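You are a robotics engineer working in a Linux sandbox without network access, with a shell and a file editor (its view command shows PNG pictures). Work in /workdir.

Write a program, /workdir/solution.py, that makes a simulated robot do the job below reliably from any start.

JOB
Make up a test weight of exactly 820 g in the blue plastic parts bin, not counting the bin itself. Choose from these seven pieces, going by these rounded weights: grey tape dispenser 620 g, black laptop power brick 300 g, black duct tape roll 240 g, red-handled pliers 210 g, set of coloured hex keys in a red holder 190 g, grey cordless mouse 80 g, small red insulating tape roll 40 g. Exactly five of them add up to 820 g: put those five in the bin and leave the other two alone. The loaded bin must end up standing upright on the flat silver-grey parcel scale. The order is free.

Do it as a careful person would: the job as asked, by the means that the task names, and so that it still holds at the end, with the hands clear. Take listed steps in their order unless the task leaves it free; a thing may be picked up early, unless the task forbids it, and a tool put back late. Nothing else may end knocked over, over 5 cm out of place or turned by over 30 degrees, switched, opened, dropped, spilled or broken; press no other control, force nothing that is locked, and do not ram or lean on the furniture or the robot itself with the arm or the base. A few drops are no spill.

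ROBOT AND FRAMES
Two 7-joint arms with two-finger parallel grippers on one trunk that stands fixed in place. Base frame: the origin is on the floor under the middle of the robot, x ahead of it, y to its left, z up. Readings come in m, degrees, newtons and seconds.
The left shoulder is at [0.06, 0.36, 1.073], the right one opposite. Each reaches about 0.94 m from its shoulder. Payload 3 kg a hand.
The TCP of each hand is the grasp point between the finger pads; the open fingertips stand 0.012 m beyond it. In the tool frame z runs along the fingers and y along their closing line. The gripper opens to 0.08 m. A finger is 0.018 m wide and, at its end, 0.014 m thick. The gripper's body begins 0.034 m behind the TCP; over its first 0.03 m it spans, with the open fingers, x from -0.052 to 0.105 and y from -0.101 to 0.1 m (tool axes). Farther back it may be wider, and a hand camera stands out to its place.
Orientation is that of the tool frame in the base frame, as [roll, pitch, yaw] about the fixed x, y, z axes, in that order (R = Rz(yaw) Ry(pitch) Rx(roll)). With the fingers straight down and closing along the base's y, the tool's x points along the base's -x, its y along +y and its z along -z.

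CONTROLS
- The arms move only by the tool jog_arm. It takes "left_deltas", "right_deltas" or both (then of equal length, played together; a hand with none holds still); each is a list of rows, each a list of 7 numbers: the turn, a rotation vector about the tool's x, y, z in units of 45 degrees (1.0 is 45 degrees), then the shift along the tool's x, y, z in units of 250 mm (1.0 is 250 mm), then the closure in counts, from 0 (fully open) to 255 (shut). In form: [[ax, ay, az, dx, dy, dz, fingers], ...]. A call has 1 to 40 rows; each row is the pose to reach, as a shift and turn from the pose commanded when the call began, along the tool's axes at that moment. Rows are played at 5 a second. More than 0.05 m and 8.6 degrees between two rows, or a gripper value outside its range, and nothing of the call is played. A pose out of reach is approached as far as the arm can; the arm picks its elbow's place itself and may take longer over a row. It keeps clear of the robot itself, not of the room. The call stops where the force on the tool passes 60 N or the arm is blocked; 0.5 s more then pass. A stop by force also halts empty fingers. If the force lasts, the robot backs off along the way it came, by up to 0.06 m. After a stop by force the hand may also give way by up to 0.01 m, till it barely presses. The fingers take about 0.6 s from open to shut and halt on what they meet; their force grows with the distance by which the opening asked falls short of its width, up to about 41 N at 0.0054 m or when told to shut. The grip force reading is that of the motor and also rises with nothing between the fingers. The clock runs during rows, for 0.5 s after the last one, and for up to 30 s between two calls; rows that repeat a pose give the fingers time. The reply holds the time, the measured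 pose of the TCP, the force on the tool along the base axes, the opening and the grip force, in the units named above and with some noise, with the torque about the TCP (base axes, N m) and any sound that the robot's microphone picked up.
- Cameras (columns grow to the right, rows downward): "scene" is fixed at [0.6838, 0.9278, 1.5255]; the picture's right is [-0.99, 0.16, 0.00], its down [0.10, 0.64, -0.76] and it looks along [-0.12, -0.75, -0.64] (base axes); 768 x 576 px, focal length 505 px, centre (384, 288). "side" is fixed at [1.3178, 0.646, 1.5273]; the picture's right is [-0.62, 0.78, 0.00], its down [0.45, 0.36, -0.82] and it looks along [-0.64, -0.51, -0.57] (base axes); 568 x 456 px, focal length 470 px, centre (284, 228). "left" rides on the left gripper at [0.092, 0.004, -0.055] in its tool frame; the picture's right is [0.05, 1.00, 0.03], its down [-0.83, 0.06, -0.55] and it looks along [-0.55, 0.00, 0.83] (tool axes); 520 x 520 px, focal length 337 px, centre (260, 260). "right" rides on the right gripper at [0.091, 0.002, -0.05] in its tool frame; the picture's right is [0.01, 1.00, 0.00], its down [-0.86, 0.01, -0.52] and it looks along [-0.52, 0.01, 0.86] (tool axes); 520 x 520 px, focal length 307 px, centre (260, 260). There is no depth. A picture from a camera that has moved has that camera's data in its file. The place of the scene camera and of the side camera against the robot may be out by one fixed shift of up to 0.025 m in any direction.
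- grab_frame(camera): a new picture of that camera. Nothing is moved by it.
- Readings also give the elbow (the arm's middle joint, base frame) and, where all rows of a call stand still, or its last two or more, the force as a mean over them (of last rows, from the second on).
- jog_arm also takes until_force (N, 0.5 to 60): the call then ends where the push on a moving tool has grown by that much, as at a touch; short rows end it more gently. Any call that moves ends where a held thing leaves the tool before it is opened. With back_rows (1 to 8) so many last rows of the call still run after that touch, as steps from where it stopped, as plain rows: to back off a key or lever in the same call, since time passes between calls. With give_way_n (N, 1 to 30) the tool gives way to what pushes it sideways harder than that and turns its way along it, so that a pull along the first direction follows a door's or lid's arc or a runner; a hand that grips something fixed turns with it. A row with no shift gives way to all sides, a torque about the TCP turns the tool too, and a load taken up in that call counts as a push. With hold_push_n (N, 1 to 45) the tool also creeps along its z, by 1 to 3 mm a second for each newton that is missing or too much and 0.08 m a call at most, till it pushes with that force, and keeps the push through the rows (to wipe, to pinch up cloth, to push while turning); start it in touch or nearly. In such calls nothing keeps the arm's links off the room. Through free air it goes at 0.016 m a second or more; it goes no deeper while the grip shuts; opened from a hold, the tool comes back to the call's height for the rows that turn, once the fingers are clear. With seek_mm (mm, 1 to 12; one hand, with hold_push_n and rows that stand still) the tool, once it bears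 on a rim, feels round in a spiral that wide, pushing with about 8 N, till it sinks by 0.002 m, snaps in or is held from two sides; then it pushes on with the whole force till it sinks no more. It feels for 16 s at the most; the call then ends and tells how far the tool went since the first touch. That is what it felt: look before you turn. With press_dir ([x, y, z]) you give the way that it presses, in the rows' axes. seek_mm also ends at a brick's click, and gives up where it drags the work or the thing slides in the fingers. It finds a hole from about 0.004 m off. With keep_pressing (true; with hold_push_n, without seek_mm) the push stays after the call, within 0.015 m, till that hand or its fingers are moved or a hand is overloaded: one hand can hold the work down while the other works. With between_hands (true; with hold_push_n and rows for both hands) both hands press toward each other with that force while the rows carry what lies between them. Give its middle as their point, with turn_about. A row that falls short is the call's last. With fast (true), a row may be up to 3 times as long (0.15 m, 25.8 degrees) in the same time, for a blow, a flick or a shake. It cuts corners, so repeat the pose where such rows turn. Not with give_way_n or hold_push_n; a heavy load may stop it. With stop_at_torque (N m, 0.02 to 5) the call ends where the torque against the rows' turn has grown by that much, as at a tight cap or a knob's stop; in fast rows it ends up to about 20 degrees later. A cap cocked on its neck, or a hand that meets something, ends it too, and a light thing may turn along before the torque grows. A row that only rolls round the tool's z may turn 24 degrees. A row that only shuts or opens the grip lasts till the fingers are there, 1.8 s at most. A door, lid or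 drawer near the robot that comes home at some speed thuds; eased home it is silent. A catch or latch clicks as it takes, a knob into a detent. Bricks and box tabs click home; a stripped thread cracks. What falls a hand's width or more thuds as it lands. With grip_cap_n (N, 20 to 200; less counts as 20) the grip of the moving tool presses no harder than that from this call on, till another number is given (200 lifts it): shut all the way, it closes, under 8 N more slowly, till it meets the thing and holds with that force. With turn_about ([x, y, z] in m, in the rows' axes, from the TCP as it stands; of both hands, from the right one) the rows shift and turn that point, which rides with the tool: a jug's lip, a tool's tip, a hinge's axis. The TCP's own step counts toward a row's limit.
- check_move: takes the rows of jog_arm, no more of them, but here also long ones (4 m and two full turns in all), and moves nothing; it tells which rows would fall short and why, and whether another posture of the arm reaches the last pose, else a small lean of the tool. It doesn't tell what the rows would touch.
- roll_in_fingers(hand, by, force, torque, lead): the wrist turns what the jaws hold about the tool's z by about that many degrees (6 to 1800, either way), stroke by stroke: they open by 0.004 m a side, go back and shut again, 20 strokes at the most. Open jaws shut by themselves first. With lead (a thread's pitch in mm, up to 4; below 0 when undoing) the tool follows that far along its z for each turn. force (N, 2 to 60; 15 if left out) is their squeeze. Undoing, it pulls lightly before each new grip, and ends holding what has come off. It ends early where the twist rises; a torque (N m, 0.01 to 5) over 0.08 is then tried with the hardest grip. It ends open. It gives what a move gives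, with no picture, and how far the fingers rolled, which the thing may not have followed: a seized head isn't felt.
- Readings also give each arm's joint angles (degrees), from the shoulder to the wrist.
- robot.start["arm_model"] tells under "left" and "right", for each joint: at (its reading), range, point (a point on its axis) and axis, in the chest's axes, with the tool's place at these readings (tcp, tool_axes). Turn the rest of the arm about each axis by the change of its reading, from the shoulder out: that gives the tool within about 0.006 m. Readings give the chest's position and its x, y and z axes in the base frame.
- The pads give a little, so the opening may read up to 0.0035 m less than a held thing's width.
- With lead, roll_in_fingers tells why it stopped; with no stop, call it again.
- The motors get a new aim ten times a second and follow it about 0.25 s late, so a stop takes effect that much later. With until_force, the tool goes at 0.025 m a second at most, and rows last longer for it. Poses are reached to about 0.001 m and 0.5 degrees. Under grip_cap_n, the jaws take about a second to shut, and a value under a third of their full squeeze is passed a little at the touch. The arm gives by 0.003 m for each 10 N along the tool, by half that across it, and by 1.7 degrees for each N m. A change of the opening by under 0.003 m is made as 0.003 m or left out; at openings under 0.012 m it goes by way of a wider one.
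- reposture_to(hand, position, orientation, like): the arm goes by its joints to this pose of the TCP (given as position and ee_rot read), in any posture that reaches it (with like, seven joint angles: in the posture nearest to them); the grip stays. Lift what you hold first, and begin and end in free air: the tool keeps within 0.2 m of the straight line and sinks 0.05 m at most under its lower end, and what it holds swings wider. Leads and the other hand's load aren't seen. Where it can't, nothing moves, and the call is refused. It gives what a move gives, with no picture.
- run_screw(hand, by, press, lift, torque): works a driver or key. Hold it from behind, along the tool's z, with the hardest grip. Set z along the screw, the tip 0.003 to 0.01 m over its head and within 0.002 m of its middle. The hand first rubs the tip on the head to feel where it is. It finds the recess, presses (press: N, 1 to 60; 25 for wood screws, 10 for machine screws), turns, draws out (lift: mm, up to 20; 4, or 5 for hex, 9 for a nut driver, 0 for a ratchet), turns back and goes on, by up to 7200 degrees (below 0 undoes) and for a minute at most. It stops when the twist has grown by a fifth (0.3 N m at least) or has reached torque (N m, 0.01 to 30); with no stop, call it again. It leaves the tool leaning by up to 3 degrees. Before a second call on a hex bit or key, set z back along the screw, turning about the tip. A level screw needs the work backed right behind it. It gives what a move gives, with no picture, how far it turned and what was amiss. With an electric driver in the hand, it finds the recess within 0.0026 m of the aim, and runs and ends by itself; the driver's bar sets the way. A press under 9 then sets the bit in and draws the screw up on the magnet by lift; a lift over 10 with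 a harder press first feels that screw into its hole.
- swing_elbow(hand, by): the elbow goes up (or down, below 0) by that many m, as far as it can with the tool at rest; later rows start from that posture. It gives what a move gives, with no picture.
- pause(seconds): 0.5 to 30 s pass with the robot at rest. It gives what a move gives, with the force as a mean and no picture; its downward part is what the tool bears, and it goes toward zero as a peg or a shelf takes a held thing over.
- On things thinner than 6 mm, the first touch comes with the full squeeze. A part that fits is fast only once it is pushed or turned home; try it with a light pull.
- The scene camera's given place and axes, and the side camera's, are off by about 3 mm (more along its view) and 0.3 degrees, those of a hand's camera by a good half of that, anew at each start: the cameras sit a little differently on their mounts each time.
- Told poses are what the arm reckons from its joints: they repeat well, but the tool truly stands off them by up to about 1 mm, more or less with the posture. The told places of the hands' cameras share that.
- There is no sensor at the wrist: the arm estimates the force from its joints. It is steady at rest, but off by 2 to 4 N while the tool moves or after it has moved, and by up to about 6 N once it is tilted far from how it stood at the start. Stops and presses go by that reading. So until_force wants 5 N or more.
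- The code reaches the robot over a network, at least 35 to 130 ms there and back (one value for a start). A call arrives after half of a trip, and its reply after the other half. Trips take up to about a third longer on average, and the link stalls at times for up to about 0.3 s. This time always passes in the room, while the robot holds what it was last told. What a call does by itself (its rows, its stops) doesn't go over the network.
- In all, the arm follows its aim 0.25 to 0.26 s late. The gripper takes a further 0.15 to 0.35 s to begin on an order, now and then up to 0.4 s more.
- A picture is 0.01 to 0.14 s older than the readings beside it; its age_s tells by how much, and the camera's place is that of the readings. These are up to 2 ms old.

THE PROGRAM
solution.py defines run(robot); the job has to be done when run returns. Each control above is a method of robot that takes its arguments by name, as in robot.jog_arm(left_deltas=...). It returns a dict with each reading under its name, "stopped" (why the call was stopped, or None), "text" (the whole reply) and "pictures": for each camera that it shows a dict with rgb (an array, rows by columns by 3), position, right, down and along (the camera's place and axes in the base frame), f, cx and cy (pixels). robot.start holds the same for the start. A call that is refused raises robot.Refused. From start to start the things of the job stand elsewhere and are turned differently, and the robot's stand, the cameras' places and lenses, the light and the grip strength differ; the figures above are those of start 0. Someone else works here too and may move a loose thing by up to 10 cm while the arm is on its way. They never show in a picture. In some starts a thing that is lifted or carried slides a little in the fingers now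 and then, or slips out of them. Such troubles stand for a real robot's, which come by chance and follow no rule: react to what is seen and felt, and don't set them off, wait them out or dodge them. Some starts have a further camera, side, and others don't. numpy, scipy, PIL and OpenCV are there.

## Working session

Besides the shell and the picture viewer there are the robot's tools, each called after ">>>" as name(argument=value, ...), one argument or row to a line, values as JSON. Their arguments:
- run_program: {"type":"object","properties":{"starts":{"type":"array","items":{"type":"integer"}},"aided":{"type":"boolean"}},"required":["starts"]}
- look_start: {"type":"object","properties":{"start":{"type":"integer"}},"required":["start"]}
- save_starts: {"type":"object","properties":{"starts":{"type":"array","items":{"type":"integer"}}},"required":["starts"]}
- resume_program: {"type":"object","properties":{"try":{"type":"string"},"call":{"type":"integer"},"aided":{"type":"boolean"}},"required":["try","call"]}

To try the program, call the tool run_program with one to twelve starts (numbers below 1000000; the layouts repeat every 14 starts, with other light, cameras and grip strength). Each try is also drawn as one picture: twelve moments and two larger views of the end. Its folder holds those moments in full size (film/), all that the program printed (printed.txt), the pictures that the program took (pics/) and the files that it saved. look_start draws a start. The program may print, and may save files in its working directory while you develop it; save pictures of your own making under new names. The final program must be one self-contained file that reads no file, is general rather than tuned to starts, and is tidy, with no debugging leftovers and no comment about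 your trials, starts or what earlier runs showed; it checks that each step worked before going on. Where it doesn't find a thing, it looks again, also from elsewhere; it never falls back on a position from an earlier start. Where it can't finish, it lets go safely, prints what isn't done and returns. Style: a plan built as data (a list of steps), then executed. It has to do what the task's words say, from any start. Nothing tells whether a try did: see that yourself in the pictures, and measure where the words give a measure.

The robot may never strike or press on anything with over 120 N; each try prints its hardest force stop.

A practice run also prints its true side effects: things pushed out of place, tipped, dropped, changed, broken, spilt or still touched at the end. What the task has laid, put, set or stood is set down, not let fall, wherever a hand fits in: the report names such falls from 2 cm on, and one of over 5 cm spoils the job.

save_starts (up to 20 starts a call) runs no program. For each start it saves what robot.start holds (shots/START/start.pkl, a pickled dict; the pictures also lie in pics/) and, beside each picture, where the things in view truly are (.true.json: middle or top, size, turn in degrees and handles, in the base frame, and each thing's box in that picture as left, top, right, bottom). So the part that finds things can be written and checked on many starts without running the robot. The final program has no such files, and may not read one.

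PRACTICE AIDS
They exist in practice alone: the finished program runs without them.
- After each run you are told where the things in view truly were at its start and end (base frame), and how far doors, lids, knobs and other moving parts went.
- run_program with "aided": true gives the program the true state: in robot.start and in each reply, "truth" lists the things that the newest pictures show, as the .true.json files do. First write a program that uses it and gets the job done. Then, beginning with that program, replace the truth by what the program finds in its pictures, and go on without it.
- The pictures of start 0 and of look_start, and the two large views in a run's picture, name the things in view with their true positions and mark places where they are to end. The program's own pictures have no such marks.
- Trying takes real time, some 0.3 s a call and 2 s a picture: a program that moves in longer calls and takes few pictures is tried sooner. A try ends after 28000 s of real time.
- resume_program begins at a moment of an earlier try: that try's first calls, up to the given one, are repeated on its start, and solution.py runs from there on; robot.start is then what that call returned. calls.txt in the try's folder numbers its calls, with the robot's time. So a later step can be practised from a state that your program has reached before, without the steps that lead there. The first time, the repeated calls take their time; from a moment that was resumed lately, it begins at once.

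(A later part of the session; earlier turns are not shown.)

```bash
cd /workdir/dev; ls; cat build.sh; cat harness.py; wc -l main.py job.py
```

```text
build.sh
c1.py
c2.py
c3.py
data.py
e1.py
e2.py
e3.py
e4.py
e5.py
e6.py
e7.py
e8.py
ed.py
fit.py
geo.py
harness.py
jb.py
job.py
job0.py
job_v1.py
job_v2.py
lg.sh
lib0.py
main.py
main_v1.py
main_v2.py
mont.py
p1.py
pv.py
t1.py
t2.py
t3.py
t4.py
t5.py
t6.py
t7.py
tr.py
u1.py
u2.py
u3.py
u4.py
u5.py
v1.py
vis.py
vw.py
w1.py
w2.py
w3.py
w4.py
w5.py
w6.py
x1.py
x2.py
x3.py
x4.py
x5.py
x6.py
x7.py
x8.py
x9.py
#!/bin/bash
cd /workdir/dev
if [ "$1" = final ]; then cat main.py job.py | grep -v 'DBG(' > ../solution.py; else cat main.py job.py harness.py > ../solution.py; fi
python3 -m py_compile ../solution.py && rm -rf ../__pycache__; wc -l ../solution.py

# ---- dev harness
import pickle as _pk, sys as _sys, time as _time
LOG=open('log.txt','w'); PICS=[]; TRUTH={}
NAMES=dict(bin='parts bin',scale='parcel scale',brick='laptop power brick',keys='hex key set',pliers='pliers',mouse='cordless mouse',tape='insulating tape')
NAMES.update({n:NAMES[kind(n)] for n in SHAPES}); DROP=0.6
def true(n):
    t=TRUTH[NAMES[n]]; return pose(*t['centre'][:2],t['centre'][2]-t['size'][2]/2,t['yaw']+dict(bin=180,mouse=90).get(n,0))@pose(0,.008*(n=='pliers'))
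def _stack():
    f=_sys._getframe(2); out=[]; name=''
    while f:
        if 'self' in f.f_locals and type(f.f_locals['self']).__name__=='Job':
            out.append(f.f_code.co_name); name=name or f.f_locals.get('name') or f.f_locals['self'].held or ''
        f=f.f_back
    return '<'.join(out[:3])+' '+str(name),name
class _Spy:
    def __init__(s,r): s.rng=np.random.default_rng(int(r.start['left_position'][0]*1e4)); s.drops={}; s.r=r; s.start=r.start; s.last=r.start; s.n=0; s.note(r.start)
    def note(s,r):
        for t in r.get('truth',[]): TRUTH[t['name']]=t
    def __getattr__(s,k):
        f=getattr(s.r,k)
        if k=='Refused': return f
        def call(**kw):
            tag,name=_stack(); key=next(iter(kw))
            if k=='jog_arm' and tag.startswith(('travel<load','travel<set_down','travel<put_in')) and kw[key][0][6]==255 and len(kw[key])>6 and s.drops.get(kind(name),0)<2 and s.rng.random()<DROP:
                s.drops[kind(name)]=s.drops.get(kind(name),0)+1; n=int(s.rng.integers(2,len(kw[key])-2)); R=kw[key]; c=key.split('_')[0]
                o=int(max(0,255*(1-(s.last[c+'_finger_gap']+.004)/.08))); w=s.rng.choice([-1,0,0,0,1])*.18*(name!='bin')
                f(**{key:R[:n]}); f(**{key:[[w*min(i,4),0,0,0,0,0,o] for i in range(1,8)]}); r=f(**{key:[[-w*i,0,0,0,0,0,255] for i in range(1,5)]}); r['stopped']='forced drop): the held thing left the tool'; s.n+=2
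            else: r=f(**kw)
            s.note(r); s.n+=1; A=lambda v,m=1:np.round(np.array(v)*m,1).tolist()
            if k=='grab_frame':
                c=kw['camera']; T=pose(*s.last[c+'_position']); T[:3,:3]=Rotation.from_euler('xyz',s.last[c+'_ee_rot'],degrees=True).as_matrix()
                p=dict(r['pictures'][c]); p.update(tag=tag,cam=c,tool=T,gap=s.last[c+'_finger_gap'],truth=dict(TRUTH),call=s.n); p['jpg']=cv2.imencode('.png',p.pop('rgb'))[1]; PICS.append(p)
                x=''
                if name in NAMES and NAMES[name] in TRUTH:
                    t=TRUTH[NAMES[name]]; x=f"true in tool {A((inv(T@DOWN)@[*t['centre'],1])[:3],1000)} yaw {wrap(heading(true(name))-heading(T@DOWN)):.0f} tilt {t['tilt']} at {t['centre']} {t['yaw']}"+('' if any(q['name']==t['name'] for q in r['truth']) else ' STALE')
                print(f'{s.n:3d}   pic#{len(PICS)-1} {c[0]} {tag}',x,file=LOG)
            else:
                s.last=r; c='left' if 'left_deltas' in kw or kw.get('hand')=='left' else 'right'
                print(f"{s.n:3d} t{r['t']:.0f} {c[0]} {tag}",A(r[c+'_position'],1000),'F',r[c+'_wrist_force'],'gap',r[c+'_finger_gap'],r[c+'_grasp_force'],'STOP '+str(r['stopped'])[:40] if r['stopped'] else '',*[(q,r[q]) for q in r if 'reach' in q or 'sound' in q or 'heard' in q],file=LOG)
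            return r
        return call
_run=run; _print=print
def print(*a,**k):
    _print(*a,**k)
    if 'file' not in k: _print('>>>',*a,file=LOG)
def run(robot):
    try: _run(_Spy(robot))
    finally:
        _pk.dump(PICS,open('pics.pkl','wb')); LOG.flush()
def DBG(what,name=None,frame=None,*more):
    if name is None: return
    np.set_printoptions(precision=3,suppress=True,linewidth=250); x=''
    if frame is not None:
        x=f'at {frame[:3,3]} {heading(frame):.0f}'
        if NAMES.get(name) in TRUTH:
            t=TRUTH[NAMES[name]]; x+=f' err {np.round((frame-true(name))[:3,3]*1000,1)} {wrap(heading(frame)-heading(true(name))):.0f}'
            if what=='loaded': x+=f" in bin {np.round((inv(true('bin'))@[*t['centre'],1])[:3]*1000)} tilt {t['tilt']}"
    print('  ##',what,name,x,*[round(float(m),3) if isinstance(m,(float,np.floating)) else m for m in more],file=LOG)
  670 main.py
  598 job.py
 1268 total
```

```bash
cd /workdir/dev; cat main.py
```

```text
"""Makes up an 820 g test weight in the blue parts bin and leaves the bin on the parcel scale.

The empty bin is stood on the scale first.  Each piece is then brought within reach of the
arm beside the scale, which lowers it into a place of its own in the bin.  Things are found
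by fitting their shapes to the colours in the pictures of the hand cameras.
"""
import copy
import itertools
from collections import namedtuple

import cv2
import numpy as np
from scipy import ndimage
from scipy.spatial.transform import Rotation

inv, norm = np.linalg.inv, np.linalg.norm


class Trouble(Exception):
    """Something did not go as planned."""


class Slip(Trouble):
    """What was held has left the fingers."""


# ---------------------------------------------------------------- geometry

def pose(x=0.0, y=0.0, z=0.0, yaw=0.0, roll=0.0, pitch=0.0):
    """A 4 x 4 frame from a position (m) and turns about z, then x, then y (degrees)."""
    frame = np.eye(4)
    frame[:3, 3] = x, y, z
    for angle, axis in ((yaw, 2), (roll, 0), (pitch, 1)):
        if angle:
            frame[:3, :3] = frame[:3, :3] @ cv2.Rodrigues(np.radians(angle) * np.eye(3)[axis])[0]
    return frame


DOWN = np.diag([-1.0, 1.0, -1.0, 1.0])  # the tool with its fingers down and its camera towards -x


def up(frame, height):
    return pose(z=height) @ frame


def apply(frame, points):
    return points @ frame[:3, :3].T + frame[:3, 3]


def wrap(angle):
    return (angle + 180) % 360 - 180


def heading(frame):
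    return np.degrees(np.arctan2(frame[1, 0] - frame[0, 1], frame[0, 0] + frame[1, 1]))


def apart(a, b):
    """How far two frames differ, counting a turn by what it does 5 cm from the middle."""
    return norm((a - b)[:3, 3]) + .05 * norm((a - b)[:3, 0])


def ramp(value, zero, one):
    return np.clip((value - zero) / (one - zero), 0, 1)


def box(xs, ys, zs):
    return np.array(list(itertools.product(xs, ys, zs)), float)


def rounded(half_x, half_y, radius, zs):
    """The corners of an upright prism over a rectangle with round corners."""
    angle = np.radians(np.arange(7.5, 360, 15))
    way = np.c_[np.cos(angle), np.sin(angle)]
    outline = radius * way + np.sign(way) * [half_x - radius, half_y - radius]
    return np.array([[x, y, z] for x, y in outline for z in zs])


def both_sides(points):
    return [points, points * [1, -1, 1]]


def fill(image, outline, value):
    """Paints the convex hull of points given in pixels."""
    cv2.fillConvexPoly(image, cv2.convexHull(np.int32(16 * outline)), value, shift=4)


def climb(score, steps, rounds):
    """Pattern search, starting from zero, for the values with the highest score."""
    values = np.zeros(len(steps))
    best = score(values)
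    moves = [move for move in np.diag(steps) if move.any()]
    for size in .5 ** np.arange(rounds):
        for _ in range(8):
            before = best
            for move in moves:
                for trial in (values + size * move, values - size * move):
                    result = score(trial)
                    if result > best:
                        best, values = result, trial
                        break
            if best == before:
                break
    return values


# ------------------------------------------------------------------ things
# A thing's frame lies in the middle of its underside.  The pieces are longest along x, the
# pliers' jaws point to +x, the bin's low front to +y and the scale's display to -y.

def pliers_parts(spread):
    hinge = pose(.045) @ pose(yaw=-spread / 2) @ pose(-.045)
    rings = [apply(hinge, np.vstack([box([x], (y - r, y + r), (.005, .011)), box([x], (y - r / 2, y + r / 2), (.002, .014))]))
             for x, y, r in ((-.087, .0205, .006), (-.05, .0208, .0065), (-.02, .0185, .0072),
                             (.007, .015, .0085), (.017, .0125, .0065))]
    jaws = np.vstack([box([x], (-y, y), (.004, .012)) for x, y in ((.033, .011), (.07, .0125), (.088, .006))])
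    return [("grey", jaws)] + [("red", part) for pair in zip(rings, rings[1:]) for part in both_sides(np.vstack(pair))]


def keys_parts():
    cheek = np.vstack([box((-.0525, .0525), (.013, .018), (.004, .024)), box((-.049, .049), (.013, .018), (0, .028))])
    return [("red", part) for part in both_sides(cheek)] + [("motley", box((-.016, .016), (-.012, .012), [.024]))]


# What the cameras see of each thing: convex parts with their colours, painted in this order.
SHAPES = {
    "bin": [("blue", rounded(.075, .1175, .006, (0, .066))),
            ("blue", box((-.072, .072), (-.1175, -.107), (0, .125))),
            ("blue", box((-.075, -.072), (-.115, .1175), (0, .125))),
            ("blue", box((.072, .075), (-.115, .1175), (0, .125)))],
    "scale": [("silver", rounded(.085, .11, .015, (.015, .018)))],
    "brick": [("black", rounded(.067, .0255, .005, (.017, .027)))],
    "tape": [("red", rounded(.031, .031, .031, (0, .019))), (None, rounded(.019, .019, .019, [.019]))],
    "pliers": pliers_parts(0),
    "keys": keys_parts(),
    "mouse": [("grey", np.vstack([rounded(.056, .012, .012, (.002, .012)), rounded(.051, .029, .029, (.002, .012)),
                                  rounded(.042, .022, .022, [.024]), rounded(.022, .01, .01, [.034])]))],
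    "brick on edge": [("black", rounded(.067, .0135, .005, (.017, .051)))],
    "keys on edge": [("red", rounded(.0525, .014, .004, (.031, .036)))],
    "tape on edge": [("red", apply(pose(z=.031, pitch=angle), box((-.007, .007), (-.0095, .0095), (.02, .0305))))
                     for angle in range(-120, 121, 24)],
    "pliers ajar": pliers_parts(11),
    "pliers open": pliers_parts(22),
}
TITLES = {"bin": "parts bin", "scale": "parcel scale", "brick": "power brick", "tape": "insulating tape",
          "pliers": "pliers", "keys": "hex keys", "mouse": "mouse"}
# How well a shape must stand out in a close view to be believed.
CONVINCING = {"bin": .35, "scale": .35, "brick": .45, "tape": .45, "pliers": .45, "keys": .3, "mouse": .47,
              "brick on edge": .5, "keys on edge": .5, "tape on edge": .5, "pliers ajar": .48, "pliers open": .48}
PLATE = .018                          # height of the scale
BUTTON = np.array([.0544, -.086, 0])  # its tare button, which has to stay untouched
JAW_TIP = pose(.0875)                 # the pliers are tilted about this point


def tilted(angle):
    return JAW_TIP @ pose(pitch=angle) @ inv(JAW_TIP)


# patch: its main colour, and how many square cm of it show from above; turns: the yaws at which it looks
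# the same; pinches: (x, width) where it can be picked up; holds, width: the grips with which the hand fits
# into the bin; slot: where the piece is let go there; tilts: how far it is tilted up there, and on the way.
# The mouse goes on the brick and the tape on the keys.  The pliers, too long to go in flat, lean on the mouse.
Piece = namedtuple("Piece", "patch turns pinches holds width slot tilts", defaults=[(0, 0)])
PIECES = {
    "brick": Piece(("black", 58), (0, 180), [(x, .052) for x in (0, -.018, .018, -.035, .035)],
                   [pose(-.033, 0, .024, pitch=25)], .052, pose(0, -.006, .008)),
    "keys": Piece(("red", 14), (0, 180), [(x, .036) for x in (0, -.015, .015, -.03, .03)],
                  [pose(-.027, 0, .024, pitch=25)], .036, pose(-.005, .062, .012, roll=11)),
    "mouse": Piece(("grey", 44), (0, 180), [(0, .057)],
                   [pose(-.008, 0, .0175, pitch=22)], .057, pose(-.005, -.008, .036)),
    "tape": Piece(("red", 18), range(0, 360, 20), [(0, .062)],
                  [pose(0, 0, .0175, pitch=pitch) for pitch in (16, 0)], .062, pose(-.032, .061, .043)),
    "pliers": Piece(("red", 30), (0,), [(-.005, .046), (-.025, .051), (.045, .023)],
                    [pose(-.066, 0, .016, pitch=-20), pose(-.066, 0, .016, 180, pitch=30)], .054,
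                    pose(0, -.0145, .004, -90), (35, 55)),
}
LOADING_ORDER = list(PIECES)
PIECES["brick on edge"] = PIECES["brick"]._replace(
    patch=("black", 34), pinches=[(0, .028)], holds=[pose(-.025, 0, .04, pitch=15)], width=.028)
PIECES["keys on edge"] = PIECES["keys"]._replace(
    pinches=[(x, .028) for x in (0, -.025, .025)], holds=[pose(-.027, 0, .028, pitch=22)], width=.028)
PIECES["tape on edge"] = PIECES["tape"]._replace(
    patch=("red", 10), turns=(0, 180), pinches=[(0, .019)], holds=[pose(0, 0, .048, pitch=10)], width=.019,
    slot=pose(-.032, .061, .034))
PIECES["pliers ajar"] = PIECES["pliers"]._replace(pinches=[(-.005, .056)], width=.075)
PIECES["pliers open"] = PIECES["pliers"]._replace(pinches=[(.002, .063)], width=.097)


def kind(name):
    """The thing that a name stands for, whichever face it lies on."""
    return name.split()[0]


def title(name):
    return TITLES[kind(name)]


def corners(name):
    return np.vstack([points for _, points in SHAPES[name]])


def envelope(name):
    """Points whose hull holds all of a thing, with a little to spare."""
    points = corners(name) + .002 * np.sign(corners(name))
    return np.vstack([points, points * [1, 1, 0]])


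def underside(name):
    """Points spread over the footprint of a thing."""
    x, y, _ = abs(corners(name)).max(0)
    return box(np.linspace(-x, x, 9), np.linspace(-y, y, 9), [0])


def finger_parts(gap):
    """What the fingers hide from the hand's camera, as convex parts in the tool frame."""
    inner = gap / 2
    tip = box((-.011, .011), (inner - .001, inner + .016), (-.012, .013))
    link = np.vstack([box((-.012, .012), (inner, inner + .017), [-.004]),
                      box((-.012, .012), (inner + .008, inner + .03), (-.02, -.04))])
    return both_sides(tip) + both_sides(link) + [box((-.02, .021), (-.1, .1), (-.033, -.05))]


FINGER = np.vstack([box((-.009, 0, .009), (0, .007, .014), (.012, -.004)), box((-.01, 0, .01), [.026], [-.017])])
HAND = np.vstack([box((-.02, 0, .02), np.linspace(-.101, .101, 21), (-.034, -.07, -.105)),
                  box((-.052, -.035), (-.017, 0, .017), (-.04, -.078)),
                  rounded(.05, .05, .05, (-.11, -.16, -.21))[::2]]
                 + [box([x], (-.015, 0, .015), [z]) for x, z in ((.05, -.078), (.076, -.06), (.1, -.044), (.113, -.065))])


def finger_points(gap):
    return np.vstack(both_sides(FINGER + [0, gap / 2, 0]))


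# ------------------------------------------------------------------ seeing

CELL = .004
ZONE = np.dstack(np.mgrid[.36:1.08:CELL, -.8:.88:CELL])  # the part of the room that is mapped
LIKELY_HEIGHT = .78                                      # middle of the range in which a bench top is sought
TALLEST = .22                                            # height allowed for tall things, whose top may be clear


def level(height):
    return np.dstack([ZONE, np.full(ZONE.shape[:2], height)])


class View:
    """A picture of a hand camera, with a map (0 to 1) of where it shows each colour."""

    def __init__(self, picture, tool, gap):
        self.eye = np.array(picture["position"], float)
        self.axes = np.array([picture[axis] for axis in ("right", "down", "along")])
        self.focal = picture["f"]
        self.centre = np.array([picture["cx"], picture["cy"]]) - .5
        self.tool, self.gap = tool, gap
        log = np.log(cv2.GaussianBlur(np.float32(picture["rgb"]), (0, 0), .8) + 2)
        self.chroma = log[..., [0, 2]] - log[..., [1]]
        self.light = log[..., 1].copy()
        self.open = np.ones_like(self.light)
        for part in finger_parts(gap):
            fill(self.open, self.project(apply(tool, part)), 0)
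        self.maps, self.contrasts = {}, {}

    def project(self, points):
        ray = (points - self.eye) @ self.axes.T
        return self.centre + self.focal * ray[..., :2] / np.maximum(ray[..., 2:], .005)

    def sample(self, image, points):
        pixels = np.float32(self.project(points))
        return cv2.remap(image, pixels[..., 0], pixels[..., 1], cv2.INTER_LINEAR)

    def hiding(self, name, frame):
        """The same view without the part that a thing covers."""
        view = copy.copy(self)
        view.open, view.contrasts = self.open.copy(), {}
        fill(view.open, self.project(apply(frame, envelope(name))), 0)
        return view

    def classify(self, neutral, wood):
        """Fills in the colour maps, given how this camera renders grey and the table's wood."""
        u, v = np.moveaxis(self.chroma - np.float32(neutral), -1, 0)
        wood_u, wood_v = map(float, wood - neutral)
        size = (wood_u ** 2 + wood_v ** 2) ** .5
        along, across = (u * wood_u + v * wood_v) / size ** 2, abs(u * wood_v - v * wood_u) / size
        light = self.light - float(np.percentile(self.light[self.open > 0], 70))
        dark, bright = ramp(light, -.7, -1.3), ramp(light, .05, .3)
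        red = ramp(u + .35 * v - max(wood_u + .35 * wood_v, .1), .15, .45) * ramp(self.light + u, 2.6, 3.1)
        blue = ramp(v - u, .1, .4)
        woody = ramp(along, .3, .7) * ramp(across - .12 * along, .25, .1) * (1 - red)
        plain = ramp(along, .75, .3) * ramp(across, .35, .2) * ramp(v - u, .5, .25) * (1 - red)
        self.maps = {
            "wood": woody,
            "red": red,
            "blue": np.maximum(blue, .4 * (1 - woody)),
            "black": np.maximum(plain * ramp(light, -.1, -.6), dark * ramp(along, 1.1, .7) * (1 - red) * (1 - blue)),
            "grey": plain * (1 - .4 * dark),
            "silver": plain * (1 - .6 * dark - .3 * bright),
            "motley": 1 - .7 * np.maximum(woody, red),
        }

    def contrast(self, colour):
        """Evidence for a colour, stressed near the edges of its patches."""
        if colour not in self.contrasts:
            evidence = (2 * self.maps[colour] - 1) * self.open
            around = cv2.GaussianBlur(evidence, (0, 0), 7) / (cv2.GaussianBlur(self.open, (0, 0), 7) + 1e-3)
            self.contrasts[colour] = evidence - .7 * around * self.open
        return self.contrasts[colour]

    def grain(self):
        """The fine pattern of the bare table."""
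        bare = cv2.erode(np.float32(self.maps["wood"] * self.open > .5), np.ones((9, 9)))
        detail = cv2.GaussianBlur(self.light, (0, 0), 1.2) - cv2.GaussianBlur(self.light, (0, 0), 3)
        return np.clip(detail, -.02, .02) * bare

    def paint(self, shape, frame, border=1):
        """The window of the picture in which a shape would show, and a mask there for each colour."""
        outlines = [self.project(apply(frame, points)) for _, points in shape]
        size = self.open.shape[::-1]
        low = np.clip(np.vstack(outlines).min(0) - border, 0, size).astype(int)
        high = np.clip(np.vstack(outlines).max(0) + border + 1, 0, size).astype(int)
        labels = np.zeros((high - low)[::-1], np.uint8)
        colours = [None] + sorted({colour for colour, _ in shape if colour})
        if labels.size:
            for (colour, _), outline in zip(shape, outlines):
                fill(labels, outline - low, colours.index(colour))
        return np.s_[low[1]:high[1], low[0]:high[0]], {colour: labels == k for k, colour in enumerate(colours) if k}

    def score(self, shape, frame):
< truncated lines 328-357 >
...append(np.dstack([view.chroma, view.light])[window][masks["grey"]])
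    links = np.vstack(links)
    neutral = np.median(links[links[:, 2] >= np.median(links[:, 2]), :2], axis=0)
    top = level(LIKELY_HEIGHT)[ZONE[:, 0, 0] > .58]
    seen = np.vstack([view.sample(view.chroma, top)[view.sample(view.open, top) == 1] for view in views]) - neutral
    warm = seen[seen[:, 0] - seen[:, 1] > .16]
    count, us, vs = np.histogram2d(*warm.T, [np.arange(-.3, .8, .01), np.arange(-2, .3, .01)])
    i, j = np.unravel_index(ndimage.gaussian_filter(count, 4).argmax(), count.shape)
    return neutral, neutral + [us[i], vs[j]]


def grain_match(views):
    """A function that tells how well the views' grain coincides, by table height and camera offset."""
    grains = [view.grain() for view in views]

    def match(height, offset=np.zeros(3)):
        layers = np.array([view.sample(grain, level(height) - view.tool[:3, :3] @ offset)
                           for view, grain in zip(views, grains)])
        return (layers.sum(0) ** 2).sum() / ((layers ** 2).sum() + 1e-9)
    return match


def table_height(views):
    match = grain_match(views)
    rough = max(LIKELY_HEIGHT + np.arange(-.07, .071, .005), key=match)
    return rough + climb(lambda change: match(rough + change[0]), [.002], 3)[0]


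def camera_offset(views, ground):
    """How far a hand's camera sits from its told place, in the tool frame."""
    match = grain_match(views)
    return climb(lambda offset: match(ground, offset) - 1300 * offset @ offset, [.0015] * 3, 3)


def from_above(views, colour, height):
    """The views' mean evidence for a colour on a level plane."""
    points = level(height)
    total, weights = 0, 1e-3
    for view in views:
        ray = view.eye - points
        weight = ray[..., 2] ** 2 / (ray ** 2).sum(-1) ** 2
        total = total + weight * view.sample(view.maps[colour] * view.open, points)
        weights = weights + weight * view.sample(view.open, points)
    return np.float32(total / weights)


def table_top(views, ground):
    """The cells of the zone that belong to the table: the hull of its larger bare patches."""
    bare = from_above(views, "wood", ground) > .2 + 6 * from_above(views, "grey", ground)
    patches, _ = ndimage.label(ndimage.binary_opening(bare, iterations=2))
    large = (patches > 0) & (np.bincount(patches.ravel())[patches] > 200)
    if not large.any():
        raise Trouble("the table is not to be seen")
    top = np.zeros(patches.shape, np.uint8)
    fill(top, np.argwhere(large)[:, ::-1], 1)
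    return top > 0


def stencil(shape, colour, yaw):
    """A filter that answers to the parts of one colour as they look from above."""
    half = int(max(norm(points[:, :2], axis=1).max() for _, points in shape) / CELL) + 5
    mask = np.zeros((2 * half + 1, 2 * half + 1), np.uint8)
    for own, points in shape:
        fill(mask, apply(pose(yaw=yaw), points)[:, 1::-1] / CELL + half, int(own == colour))
    around = cv2.dilate(mask, np.ones((5, 5))) - mask
    return np.float32(mask / mask.sum() - around / around.sum())


def quality(name, frame, views):
    """How well the views bear out a thing's pose: 1 or more is convincing."""
    marks, pixels = np.array([view.agreement(SHAPES[name], frame) for view in views]).T
    return marks @ pixels / (pixels.sum() + 50) / CONVINCING[name]


def refine(name, frame, views, rounds=5, propped=False):
    """Slides and turns a thing to where it fits the views best.  If it may be propped up, it also rises and tips."""
    base = pose(*frame[:3, 3], heading(frame))

    def moved(x, y, yaw, z, roll, pitch):
        return base @ pose(x, y, z, yaw, roll, pitch) @ inv(base) @ frame

    def score(change):
        size = 1 + np.clip(change[6], -.05, .05)
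        return sum(view.score(SHAPES[name], moved(*change[:6]) * [size, size, 1, 1]) for view in views)

    turn = 0 if name == "tape" else .25 / abs(corners(name)[:, :2]).max()
    steps = (.004, .003, turn, .008 * propped, 6 * propped, 6 * propped, .03)
    start = max((y * np.eye(7)[1] for y in (0, -.004, .004, -.008, .008)), key=score)
    return moved(*(start + climb(lambda change: score(start + change), steps, rounds))[:6])


def search(name, views, ground, allowed):
    """The best fit of a thing that stands on the ground with its middle in an allowed cell."""
    shape = SHAPES[name]
    height = ground + .8 * shape[0][1][:, 2].max()
    maps = {colour: from_above(views, colour, height) for colour in {colour for colour, _ in shape if colour}}
    yaws = np.arange(0, 360, 10)
    scores = np.array([sum(cv2.filter2D(found, -1, stencil(shape, colour, yaw)) for colour, found in maps.items())
                       for yaw in yaws])
    scores[:, ~allowed] = -9
    fits = []
    for _ in range(3):
        k, i, j = np.unravel_index(scores.argmax(), scores.shape)
        scores[:, norm(ZONE - ZONE[i, j], axis=-1) < .05] = -9
        ways = [refine(name, pose(*ZONE[i, j], ground, yaws[k] + turn), views, 3) for turn in (0, 180)]
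        fits.append(max(ways, key=lambda frame: sum(view.score(shape, frame) for view in views)))
    return max(fits, key=lambda frame: quality(name, frame, views))


def facing(scale, views):
    """The scale's frame, turned so that the end with the display and the button is at -y."""
    strip = box(np.arange(-.07, .07, .002), np.linspace(-.103, -.069, 18), [PLATE]).reshape(-1, 18, 3)
    off = strip - BUTTON
    spots = [norm(off[..., :2], axis=-1) < .009, (abs(strip[..., 0]) < .027) & (abs(off[..., 1]) < .012)]

    def marked(frame):
        marks = [0.0]
        for view in views:
            points = apply(frame, strip)
            if view.sample(view.open * (view.maps["blue"] < .9), points).mean() > .97:
                light = view.sample(view.light, points)
                odd = abs(light - np.linspace(light[:, 0], light[:, -1], 18, axis=1))
                marks.append(min(odd[spot].mean() for spot in spots))
        return np.median(marks)
    return max((scale, scale @ pose(yaw=180)), key=marked)


def clutter_map(views, ground, table, known):
    """Heights of whatever else stands on the table: the space through which the views see no bare wood."""
    layers = []
    for view in views:
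        free, counts = view.maps["wood"].copy(), np.zeros_like(view.open)
        ahead = table & ((level(ground) - view.eye) @ view.axes[2] > .1)
        fill(counts, view.project(level(ground)[ahead]), 1)
        free = cv2.erode(free, np.ones((3, 3)))
        for name, frame in known.items():
            fill(counts if name == "bin" else free, view.project(apply(frame, envelope(name))), int(name != "bin"))
        layers.append(np.dstack([free * view.open, (1 - free) * counts * view.open]))
    heights = np.zeros(table.shape, np.float32)
    footing = np.zeros(table.shape, bool)
    for height in np.arange(.005, .15, .005):
        free, taken = np.moveaxis(sum(view.sample(layer, level(ground + height))
                                      for view, layer in zip(views, layers)), -1, 0)
        solid = table & (taken > 1.9) & (taken > 3.5 * free)
        if height < .1:
            footing |= solid
        heights[solid & footing] = height
    tall = ndimage.binary_opening(heights > .125)
    heights[ndimage.binary_dilation(tall, iterations=2)] = TALLEST
    return heights


class Space:
    """Tells how far points are from everything that stands on the table."""
    FINE, RISE, LAYERS = CELL / 2, .005, 56

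    def __init__(self, ground, clutter, known):
        self.origin = np.array([*(ZONE[0, 0] - self.FINE / 2), ground])
        heights = np.kron(clutter, np.ones((2, 2), np.float32))
        for name, frame in known.items():
            for _, part in SHAPES[name]:
                points = apply(frame, part) - self.origin
                patch = np.zeros_like(heights)
                fill(patch, points[:, 1::-1] / self.FINE, points[:, 2].max())
                heights = np.maximum(heights, patch)
        self.room = np.empty((self.LAYERS, *heights.shape), np.float16)
        room = 1.0
        for layer in range(self.LAYERS):
            solid = np.uint8(heights > layer * self.RISE)
            outside, inside = (cv2.distanceTransform(mask, cv2.DIST_L2, 3) for mask in (1 - solid, solid))
            sideways = self.FINE * (outside - inside)
            room = np.minimum(sideways, np.maximum(room, -self.RISE / 2) + self.RISE)
            self.room[layer] = room

    def clearance(self, points):
        cells = np.rint((points - self.origin) / [self.FINE, self.FINE, self.RISE])[:, [2, 0, 1]]
        return float(self.room[tuple(np.clip(cells, 0, np.array(self.room.shape) - 1).astype(int).T)].min())

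    def risk(self, points, margin):
        """0 where the points keep the margin, 1 where they touch something, more where they run into it."""
        return max(0.0, 1 - self.clearance(points) / margin) ** 2


# ------------------------------------------------------------------ moving

class Arm:
    """One arm, with its gripper and its camera."""
    REACH = .703    # from the shoulder to the end of the forearm
    TWIST = 148     # degrees that the hand may turn either way
    CROSSING = .16  # how far the hand may go over to the other arm's side
    OPEN = .08
    TOUCH = 9       # newtons that count as a touch

    def __init__(self, robot, side):
        self.robot, self.side = robot, side
        self.sign = 1 if side == "left" else -1
        self.shoulder = np.array([.06, .36 * self.sign, 1.073])
        self.rest = pose(.43, .5 * self.sign, 1.15) @ DOWN
        self.read(robot.start)
        self.opening = self.gap
        self.palette, self.offset = None, np.zeros(3)

    def read(self, reply):
        self.at = pose(*reply[self.side + "_position"])
        self.at[:3, :3] = Rotation.from_euler("xyz", reply[self.side + "_ee_rot"], degrees=True).as_matrix()
        self.gap = reply[self.side + "_finger_gap"]

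    def wrist(self, tool):
        """Where the forearm ends."""
        axis = tool[:3, 2]
        joint = tool[:3, 3] - .207 * axis
        out = joint - self.shoulder
        out -= (out @ axis) * axis
        return joint - .088 * out / norm(out)

    def stretch(self, tool):
        return norm(self.wrist(tool) - self.shoulder)

    def easy_heading(self, tool):
        """The heading of the hand at which its last joint is in the middle of its range."""
        x, y, _ = tool[:3, 3] - self.shoulder
        return np.degrees(np.arctan2(y, x)) - 45 * self.sign

    def twist(self, tool):
        return wrap(heading(tool @ DOWN) - self.easy_heading(tool))

    def strain(self, tool):
        """Near 0 for a comfortable pose, 10 or more for one out of reach."""
        stretch, twist = self.stretch(tool), abs(self.twist(tool))
        beyond = max(stretch - self.REACH, (twist - self.TWIST) / 300, -self.sign * tool[1, 3] - self.CROSSING)
        return (.1 * ramp(stretch, self.REACH - .03, self.REACH) + .1 * (twist / self.TWIST) ** 4
                + (10 + 100 * beyond if beyond > 0 else 0))

    def bulk(self, tool):
        """Points on the hand and under the forearm."""
        forearm = np.linspace(self.wrist(tool), self.shoulder + [0, 0, .15], 30)[:12] - [0, 0, .06]
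        return np.vstack([apply(tool, HAND), forearm, forearm + [0, .04, .02], forearm + [0, -.04, .02]])

    def drawn_in(self, tool):
        """The pose, moved towards the shoulder as far as it takes to be in reach."""
        way = (self.shoulder - tool[:3, 3]) * [1, 1, 0]
        for _ in range(40):
            if self.stretch(tool) <= self.REACH:
                break
            tool = pose(*.003 * way / norm(way)) @ tool
        return tool

    def route(self, start, end, step):
        """Poses along a straight line, turning the way that the last joint allows."""
        yaws = [self.easy_heading(tool) + self.twist(tool) for tool in (start, end)]
        leans = [Rotation.from_matrix((tool @ DOWN @ pose(yaw=-yaw))[:3, :3]).as_rotvec()
                 for tool, yaw in zip((start, end), yaws)]
        turn = np.hypot(yaws[1] - yaws[0], np.degrees(norm(leans[1] - leans[0])))
        count = int(max(norm((end - start)[:3, 3]) / step, turn / 6.5)) + 1
        poses = []
        for row in np.linspace([*start[:3, 3], yaws[0], *leans[0]], [*end[:3, 3], yaws[1], *leans[1]], count + 1)[1:]:
            tool = pose(*row[:4]) @ DOWN
            tool[:3, :3] = cv2.Rodrigues(row[4:])[0] @ tool[:3, :3]
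            poses.append(tool)
        return poses

    def path(self, goals, step):
        return [tool for pair in zip((self.at, *goals), goals) for tool in self.route(*pair, step)]

    def play(self, poses, **options):
        """Sends poses to the arm, and tells why it stopped if it did."""
        closure = int(np.clip(round(255 * (1 - self.opening / self.OPEN)), 0, 255))
        for first in range(0, len(poses), 39):
            rows = [[*(Rotation.from_matrix(delta[:3, :3]).as_rotvec(degrees=True) / 45).tolist(),
                     *(delta[:3, 3] / .25).tolist(), closure] for delta in inv(self.at) @ poses[first:first + 39]]
            reply = self.robot.jog_arm(**{self.side + "_deltas": rows + rows[-1:]}, **options)
            self.read(reply)
            if "left the tool" in (reply["stopped"] or ""):
                raise Slip("it slipped out of the fingers")
            if reply["stopped"]:
                return reply["stopped"]
        return None

    def move(self, *goals, step=.035):
        """Goes through poses in free air."""
        stopped = self.play(self.path(goals, step))
        if not stopped and apart(self.at, goals[-1]) > .002:
            stopped = self.play([self.at] * 2) or self.play(self.path(goals[-1:], .005))
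        if stopped or apart(self.at, goals[-1]) > .009:
            raise Trouble(f"the {self.side} arm stopped short ({stopped or 'out of reach'})")

    def feel(self, *goals):
        """Goes slowly through poses till it is held up twice in one place, and tells how far above the last it ended."""
        poses, touch = self.path(goals, .005), pose()
        while self.play(poses, until_force=self.TOUCH) and apart(self.at, touch) > .003:
            touch = self.at
            ahead = poses[np.argmin([apart(tool, touch) for tool in poses]):]
            poses = self.path(ahead, .005)
        return self.at[2, 3] - goals[-1][2, 3]

    def wipe(self, goal):
        """Goes to a pose while pressing down lightly."""
        self.play(self.path([goal], .006), hold_push_n=8, press_dir=(-self.at[2, :3]).tolist())

    def rise(self, height):
        self.move(self.drawn_in(up(self.at, height)), step=.012)

    def set_opening(self, opening):
        self.opening = min(opening, self.OPEN)
        self.play([self.at])

    def look(self):
        view = View(self.robot.grab_frame(camera=self.side)["pictures"][self.side], self.at, self.gap)
        view.eye += self.at[:3, :3] @ self.offset
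        if self.palette:
            view.classify(*self.palette)
        return view
```

```bash
cd /workdir/dev; sed -n 1,310p job.py
```

```text
# ----------------------------------------------------------------- working

# Poses from which each hand surveys the table, as (x, y, z, yaw, roll, pitch).
SURVEY = {
    "left": [(.52, .12, 1.2, 0, 0, 5), (.52, .38, 1.2, 0, 0, 5), (.52, .64, 1.2, 0, 0, 5), (.67, .71, 1.18, -80, 0, 0),
             (.77, .56, 1.18, -150, 0, 15), (.79, .34, 1.18, -165, 0, 15), (.75, .12, 1.18, -180, 0, 15)],
    "right": [(.54, -.44, 1.2, -10, 0, 0), (.52, -.24, 1.2, 0, 0, 5), (.52, -.05, 1.2, 0, 0, 5), (.66, -.05, 1.18, 90, 0, 0),
              (.75, -.12, 1.18, 180, 0, 15), (.79, -.38, 1.18, 165, 0, 15), (.72, -.42, 1.18, 90, 0, 10)],
}
LENS = np.array([.089, 0, -.052])  # the hand camera, and the ray on which the fingers hide least, in the tool frame
GAZE = np.array([-.47, 0, .883])
FINGERTIP = .0122                  # how far the fingers reach beyond the TCP
INSIDE = np.dstack([*np.mgrid[-.066:.067:.002, -.108:.109:.002], np.full((67, 109), .04)])  # a 2 mm grid in the bin

# grip: the tool's pose in the thing's frame; opening: 0 if the thing is to be dragged, not lifted;
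# goal: where it is to be left, if not in the bin.
Grasp = namedtuple("Grasp", "cost name arm grip width opening goal")
Fit = namedtuple("Fit", "quality name frame")


def cheapest(options):
    return min(options, key=lambda option: option[0])


def mirrored(frame, side, axis):
    """A pose mirrored, if side is -1, across one of the axes in which it is given."""
    flip = np.ones(4)
    flip[axis] = side
    return np.diag(flip) @ frame @ np.diag([1, side, 1, 1])


def same_way(frame, before):
    return min((frame, frame @ pose(yaw=180)), key=lambda turned: apart(turned, before))


def clearly_better(fit, others):
    return max([fit, *others], key=lambda other: other.quality + .1 * (other is fit))


def over(name, frame, other, margin):
    """Whether a pose lies over a thing, give or take a margin."""
    return (abs(apply(inv(frame), other[:3, 3])) < corners(name).max(0) + margin)[:2].all()


def around(frame, radius):
    return norm(ZONE - frame[:2, 3], axis=-1) < radius


def footprint(name, frame, part):
    """The cells under the middle part of a thing."""
    cells = np.zeros(ZONE.shape[:2], np.uint8)
    fill(cells, (apply(frame, part * corners(name))[:, 1::-1] - ZONE[0, 0, ::-1]) / CELL, 1)
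    return cells > 0


class Job:
    """What the robot knows about the table, and the steps that it can take there."""

    def __init__(self, robot):
        self.arms = [Arm(robot, "left"), Arm(robot, "right")]
        self.loader = None  # the arm beside the scale
        self.side = 1       # over which long wall of the bin its camera hangs
        self.ground = self.table = self.clutter = None
        self.ends = None    # of the table along y; there may be walls beyond them
        self.views, self.surveyed, self.where, self.spaces = {}, {}, {}, {}
        self.loaded = []
        self.contents = None  # how the inside of the bin looked with these pieces in it
        self.left_at_bin = {}  # things that left the hand in or close to the bin
        self.bin_checked = False  # from close by, since the last survey
        self.failures = []  # poses of the hand from which nothing came
        self.dropped = set()
        self.held = self.grasp = None
        self.tilt = 0       # of what is held

    # -- keeping track

    def note(self, name, frame):
        self.where = {other: place for other, place in self.where.items() if kind(other) != kind(name)} | {name: frame}
        self.spaces = {without: space for without, space in self.spaces.items() if without == name}

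    def as_it_lies(self, name):
        return next(other for other in self.where if kind(other) == kind(name))

    def space(self, without=None):
        if without not in self.spaces:
            known = {name: frame for name, frame in self.where.items() if name != without}
            self.spaces[without] = Space(self.ground, self.clutter, known)
        return self.spaces[without]

    def cost(self, arm, tool, opening, without=None):
        """How awkward a pose of the hand is: well under 1 if it is in reach and clear of everything."""
        strain, space = arm.strain(tool), self.space(without)
        if strain >= 10:
            return 10 * strain
        fingers, bulk = apply(tool, finger_points(opening)), arm.bulk(tool)
        overhang = max(self.ends[0] - bulk[:, 1].min(), bulk[:, 1].max() - self.ends[1])
        depth = self.ground - min(fingers[:, 2].min(), bulk[:, 2].min() - .006)
        return (strain + space.risk(fingers, .008) + space.risk(bulk, .025) + (max(0, overhang - .045) / .02) ** 2
                + max(0, depth) / .002 + sum(apart(tool, other) < .012 for other in self.failures))

    def vacant(self, name):
        """The cells on and about the table in which no other known thing lies."""
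        cells = ndimage.distance_transform_edt(~self.table) * CELL < (.04 if name in PIECES else .16)
        for other, frame in self.where.items():
            if kind(other) not in (kind(name), "scale") and (name, other) != ("scale", "bin") and other not in self.loaded:
                cells &= ~footprint(other, frame, .8)
        return cells

    def slot(self, name):
        return self.where["bin"] @ mirrored(PIECES[name].slot, self.side, 0)

    # -- getting about

    def travel(self, arm, goal):
        """Takes the hand to a pose, over whatever is in the way.  What it holds is carried as low as can be."""
        for other in self.arms:
            if other is not arm and goal is not arm.rest and apart(other.at, other.rest) > .01:
                self.travel(other, other.rest)
        tips = finger_points(max(arm.gap, arm.opening))
        carrying = self.held and arm is self.grasp.arm
        if carrying:
            tips = np.vstack([tips, apply(inv(self.grasp.grip), underside(self.held))])
        lowest = (min if carrying else max)(arm.at[2, 3], goal[2, 3])

        def at_height(tool, height):
            return arm.drawn_in(up(tool, height - tool[2, 3]))

        def clear(tool):
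            points = np.vstack([apply(tool, tips), arm.bulk(tool)])
            return self.clutter is None or self.space(self.held).clearance(points) > .03

        way = [arm.at] + arm.route(arm.at, goal, .03)
        heights = [next((height for height in lowest + np.arange(0, .4, .01) if clear(at_height(tool, height))), lowest + .4)
                   for tool in way]
        way = [at_height(tool, height) for tool, height in zip(way, ndimage.maximum_filter1d(heights, 3 if carrying else 99))]
        arm.move(*way, arm.drawn_in(goal))

    # -- looking

    def tour(self, arm):
        """Pictures from all round an arm's half of the table."""
        views = []
        for place in SURVEY[arm.side]:
            self.travel(arm, pose(*place) @ DOWN)
            if arm.opening < arm.OPEN - .002:
                arm.set_opening(arm.OPEN)
            views.append(arm.look())
        return views

    def support(self, name, frame):
        """The height at which a thing would stand."""
        on_scale = name != "scale" and "scale" in self.where and over("scale", self.where["scale"], frame, 0)
        return self.ground + PLATE * on_scale

    def locate(self, name, views, before, radius):
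        """The best fit of a thing, on any of its faces, within a radius of where it was before, if that is known."""
        if name != "bin":
            views = [view.hiding("bin", self.where["bin"]) for view in views]

        def fit(face, frame, propped=False):
            frame = refine(face, frame, views, propped=propped)
            return Fit(quality(face, frame, views) if frame[2, 2] > .85 else 0, face, frame)

        allowed, best = self.vacant(name), Fit(-np.inf, name, before)
        if before is not None:
            allowed &= around(before, min(radius, .14) if name == "scale" else radius)
            best = fit(name, before)
            if best.quality > 1.25 and apart(best.frame, before) < .012:
                return best
        found = [(face, search(face, views, self.ground, allowed)) for face in SHAPES if kind(face) == kind(name)]
        best = clearly_better(best, [fit(face, up(frame, self.support(name, frame) - self.ground)) for face, frame in found])
        if len(views) > 1 and kind(name) in self.dropped:
            best = clearly_better(best, [fit(kind(name), best.frame @ pose(z=lift, yaw=turn), propped=True)
                                         for lift in (.005, .022) for turn in (0, 180)])
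        if name == "scale" and before is None:
            return best._replace(frame=facing(best.frame, views))
        return best if before is None or kind(name) in ("bin", "pliers") else best._replace(frame=same_way(best.frame, before))

    def map_table(self):
        """Finds the things in the pictures of the last tours, and what else is in the way."""
        views = sum(self.views.values(), [])
        self.table = table_top(views, self.ground)
        self.ends = ZONE[self.table][:, 1].min(), ZONE[self.table][:, 1].max()
        names = [self.as_it_lies(name) if self.where else name for name in TITLES]
        before, self.where = self.where, {name: self.where[name] for name in self.loaded}
        for name in names:
            if name not in self.loaded:
                fit = self.surveyed[kind(name)] = self.locate(name, views, before.get(name), 2)
                self.note(fit.name, fit.frame)
                DBG("survey", fit.name, fit.frame, fit.quality)
        self.clutter, self.spaces = clutter_map(views, self.ground, self.table, self.where), {}

    def look_at(self, arm, target, yaw, distance):
        """A picture of a point from as straight above as the arm manages."""
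        options = []
        for turn, pitch, more in itertools.product(range(-180, 180, 30), (28, 15, 0, -15), (0, .06, .12, .18)):
            tool = pose(*target, yaw + turn, pitch=pitch) @ DOWN @ pose(*-(LENS + (distance + more) * GAZE))
            options.append((self.cost(arm, up(tool, -.02), arm.OPEN) + 10 * (arm.strain(tool) >= 10)
                            + abs(turn) / 500 + (28 - pitch) / 200 + 2 * more, tool))
        self.travel(arm, cheapest(options)[1])
        if arm.opening < arm.OPEN:
            arm.set_opening(arm.OPEN)
        return arm.look()

    def inspect(self, arm, name, yaw):
        """Measures where a thing is from close by, and looks about from higher up if it has gone."""
        distance = near = .34 if name == "scale" else .23
        for _ in range(5):
            name = self.as_it_lies(name)
            before = self.where[name]
            view = self.look_at(arm, up(before, corners(name)[:, 2].max())[:3, 3], yaw, distance)
            fit = self.locate(name, [view], before, .65 * distance)
            DBG("inspect", fit.name, fit.frame, fit.quality)
            earlier = self.surveyed[kind(name)]
            confirmed = apart(fit.frame, earlier.frame) < .012 and earlier.quality > .8
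            if fit.quality > (.7 if confirmed else 1 if distance == near else .8):
                self.note(fit.name, fit.frame)
                if distance == near and apart(fit.frame, before) < .025:
                    return view
                distance = near
            elif distance == near:
                distance = .44
            else:
                break
        raise Trouble(f"the {title(name)} cannot be made out")

    # -- picking up and setting down

    def approach(self, name, choose):
        """Brings a hand over a thing, ready for the grasp that choose gives for it where it now lies."""
        for _ in range(5):
            name = self.as_it_lies(name)
            grasp, before = choose(name), self.where[name]
            self.inspect(grasp.arm, name, heading(before @ grasp.grip @ DOWN))
            frame = self.where.get(name)
            if frame is None or apart(frame, before) > .015:
                continue
            DBG("grasp", name, None, grasp.cost, grasp.arm.side, (grasp.grip @ DOWN)[:3, 3], Rotation.from_matrix((grasp.grip @ DOWN)[:3, :3]).as_euler("ZXY", degrees=True), grasp.opening, None if grasp.goal is None else (grasp.goal[:2, 3], round(heading(grasp.goal))))
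            if grasp.cost >= 100:
                raise Trouble(f"the {title(name)} cannot be reached")
            grasp.arm.opening = grasp.opening
            self.travel(grasp.arm, up(frame @ grasp.grip, .06))
            views = [grasp.arm.look()]
            now = refine(name, frame, views)
            there, nearby = quality(name, frame, views), quality(name, now, views)
            DBG("hover", name, now, apart(now, frame), there, nearby)
            moved = apart(now, frame) > (.025 if name == "bin" else .008) and nearby > there + .1
            if max(there, nearby) > .7 and not moved:
                return grasp
            self.failures.append(frame @ grasp.grip)
        raise Trouble(f"the {title(name)} cannot be found in the same place twice")

    def pick(self, grasp):
        name, arm, tool = grasp.name, grasp.arm, self.where[grasp.name] @ grasp.grip
        self.failures.append(tool)
        if arm.feel(tool) > .003:
            raise Trouble(f"the hand met something on its way down to the {title(name)}")
        arm.set_opening(0)
        DBG(arm.look())
        if not .6 * grasp.width < arm.gap + .001 < grasp.opening - .003:
            arm.set_opening(grasp.opening)
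            raise Trouble(f"the fingers missed the {title(name)}")
        self.failures.pop()
        self.held, self.grasp, self.tilt = name, grasp._replace(width=arm.gap), 0
        self.left_at_bin.pop(kind(name), None)

    def drag(self, grasp):
        name, arm, tool = grasp.name, grasp.arm, self.where[grasp.name] @ grasp.grip
        self.failures.append(tool)
        if arm.feel(up(tool, -.015)) < .035:
            arm.wipe(grasp.goal @ inv(self.where[name]) @ arm.at)
            self.note(name, grasp.goal)
        arm.rise(.04)

    def slipped(self):
        return self.grasp.arm.gap < .6 * self.grasp.width

    def lift(self, tilt=0):
        """Raises what is held, after tilting it up about its far end."""
        frame, arm, grip = self.where[self.held], self.grasp.arm, self.grasp.grip
        self.tilt = tilt
        if tilt:
            arm.move(*(frame @ tilted(angle) @ grip for angle in np.linspace(0, tilt, 12)))
        arm.rise(.03)
        DBG(arm.look())

    def way_down(self, goal, lean):
        """The tool's poses from the first touch of what is held till it lies at a goal."""
        return [goal @ tilted(angle) @ self.grasp.grip for angle in range(self.tilt, lean - 1, -1)]

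    def set_down(self, goal):
        """Carries what is held to a pose, lowers it till it stands and lets go."""
        name, arm, way = self.held, self.grasp.arm, self.way_down(goal, 0)
        self.travel(arm, up(way[0], .04))
        DBG(arm.look())
        depth = .035
        short = arm.feel(*(up(tool, .004) for tool in way), *arm.route(up(way[-1], .004), up(way[-1], -depth), .002)) - depth
        if self.slipped() or short > .03:
            raise Trouble(f"the {title(name)} did not come down freely")
        self.let_go(goal, .012)

    def put_in(self):
        """Carries what is held over the bin, lowers it into its slot, lets go and looks that it is there."""
        name, piece, arm, grip = self.held, PIECES[self.held], self.loader, self.grasp.grip
        lean, tilt = piece.tilts
        turn = cheapest((apart(pose(yaw=turn) @ grip, mirrored(hold, self.side, 1) @ DOWN), turn)
                        for turn in piece.turns for hold in piece.holds)[1]
        self.lift(tilt)
```

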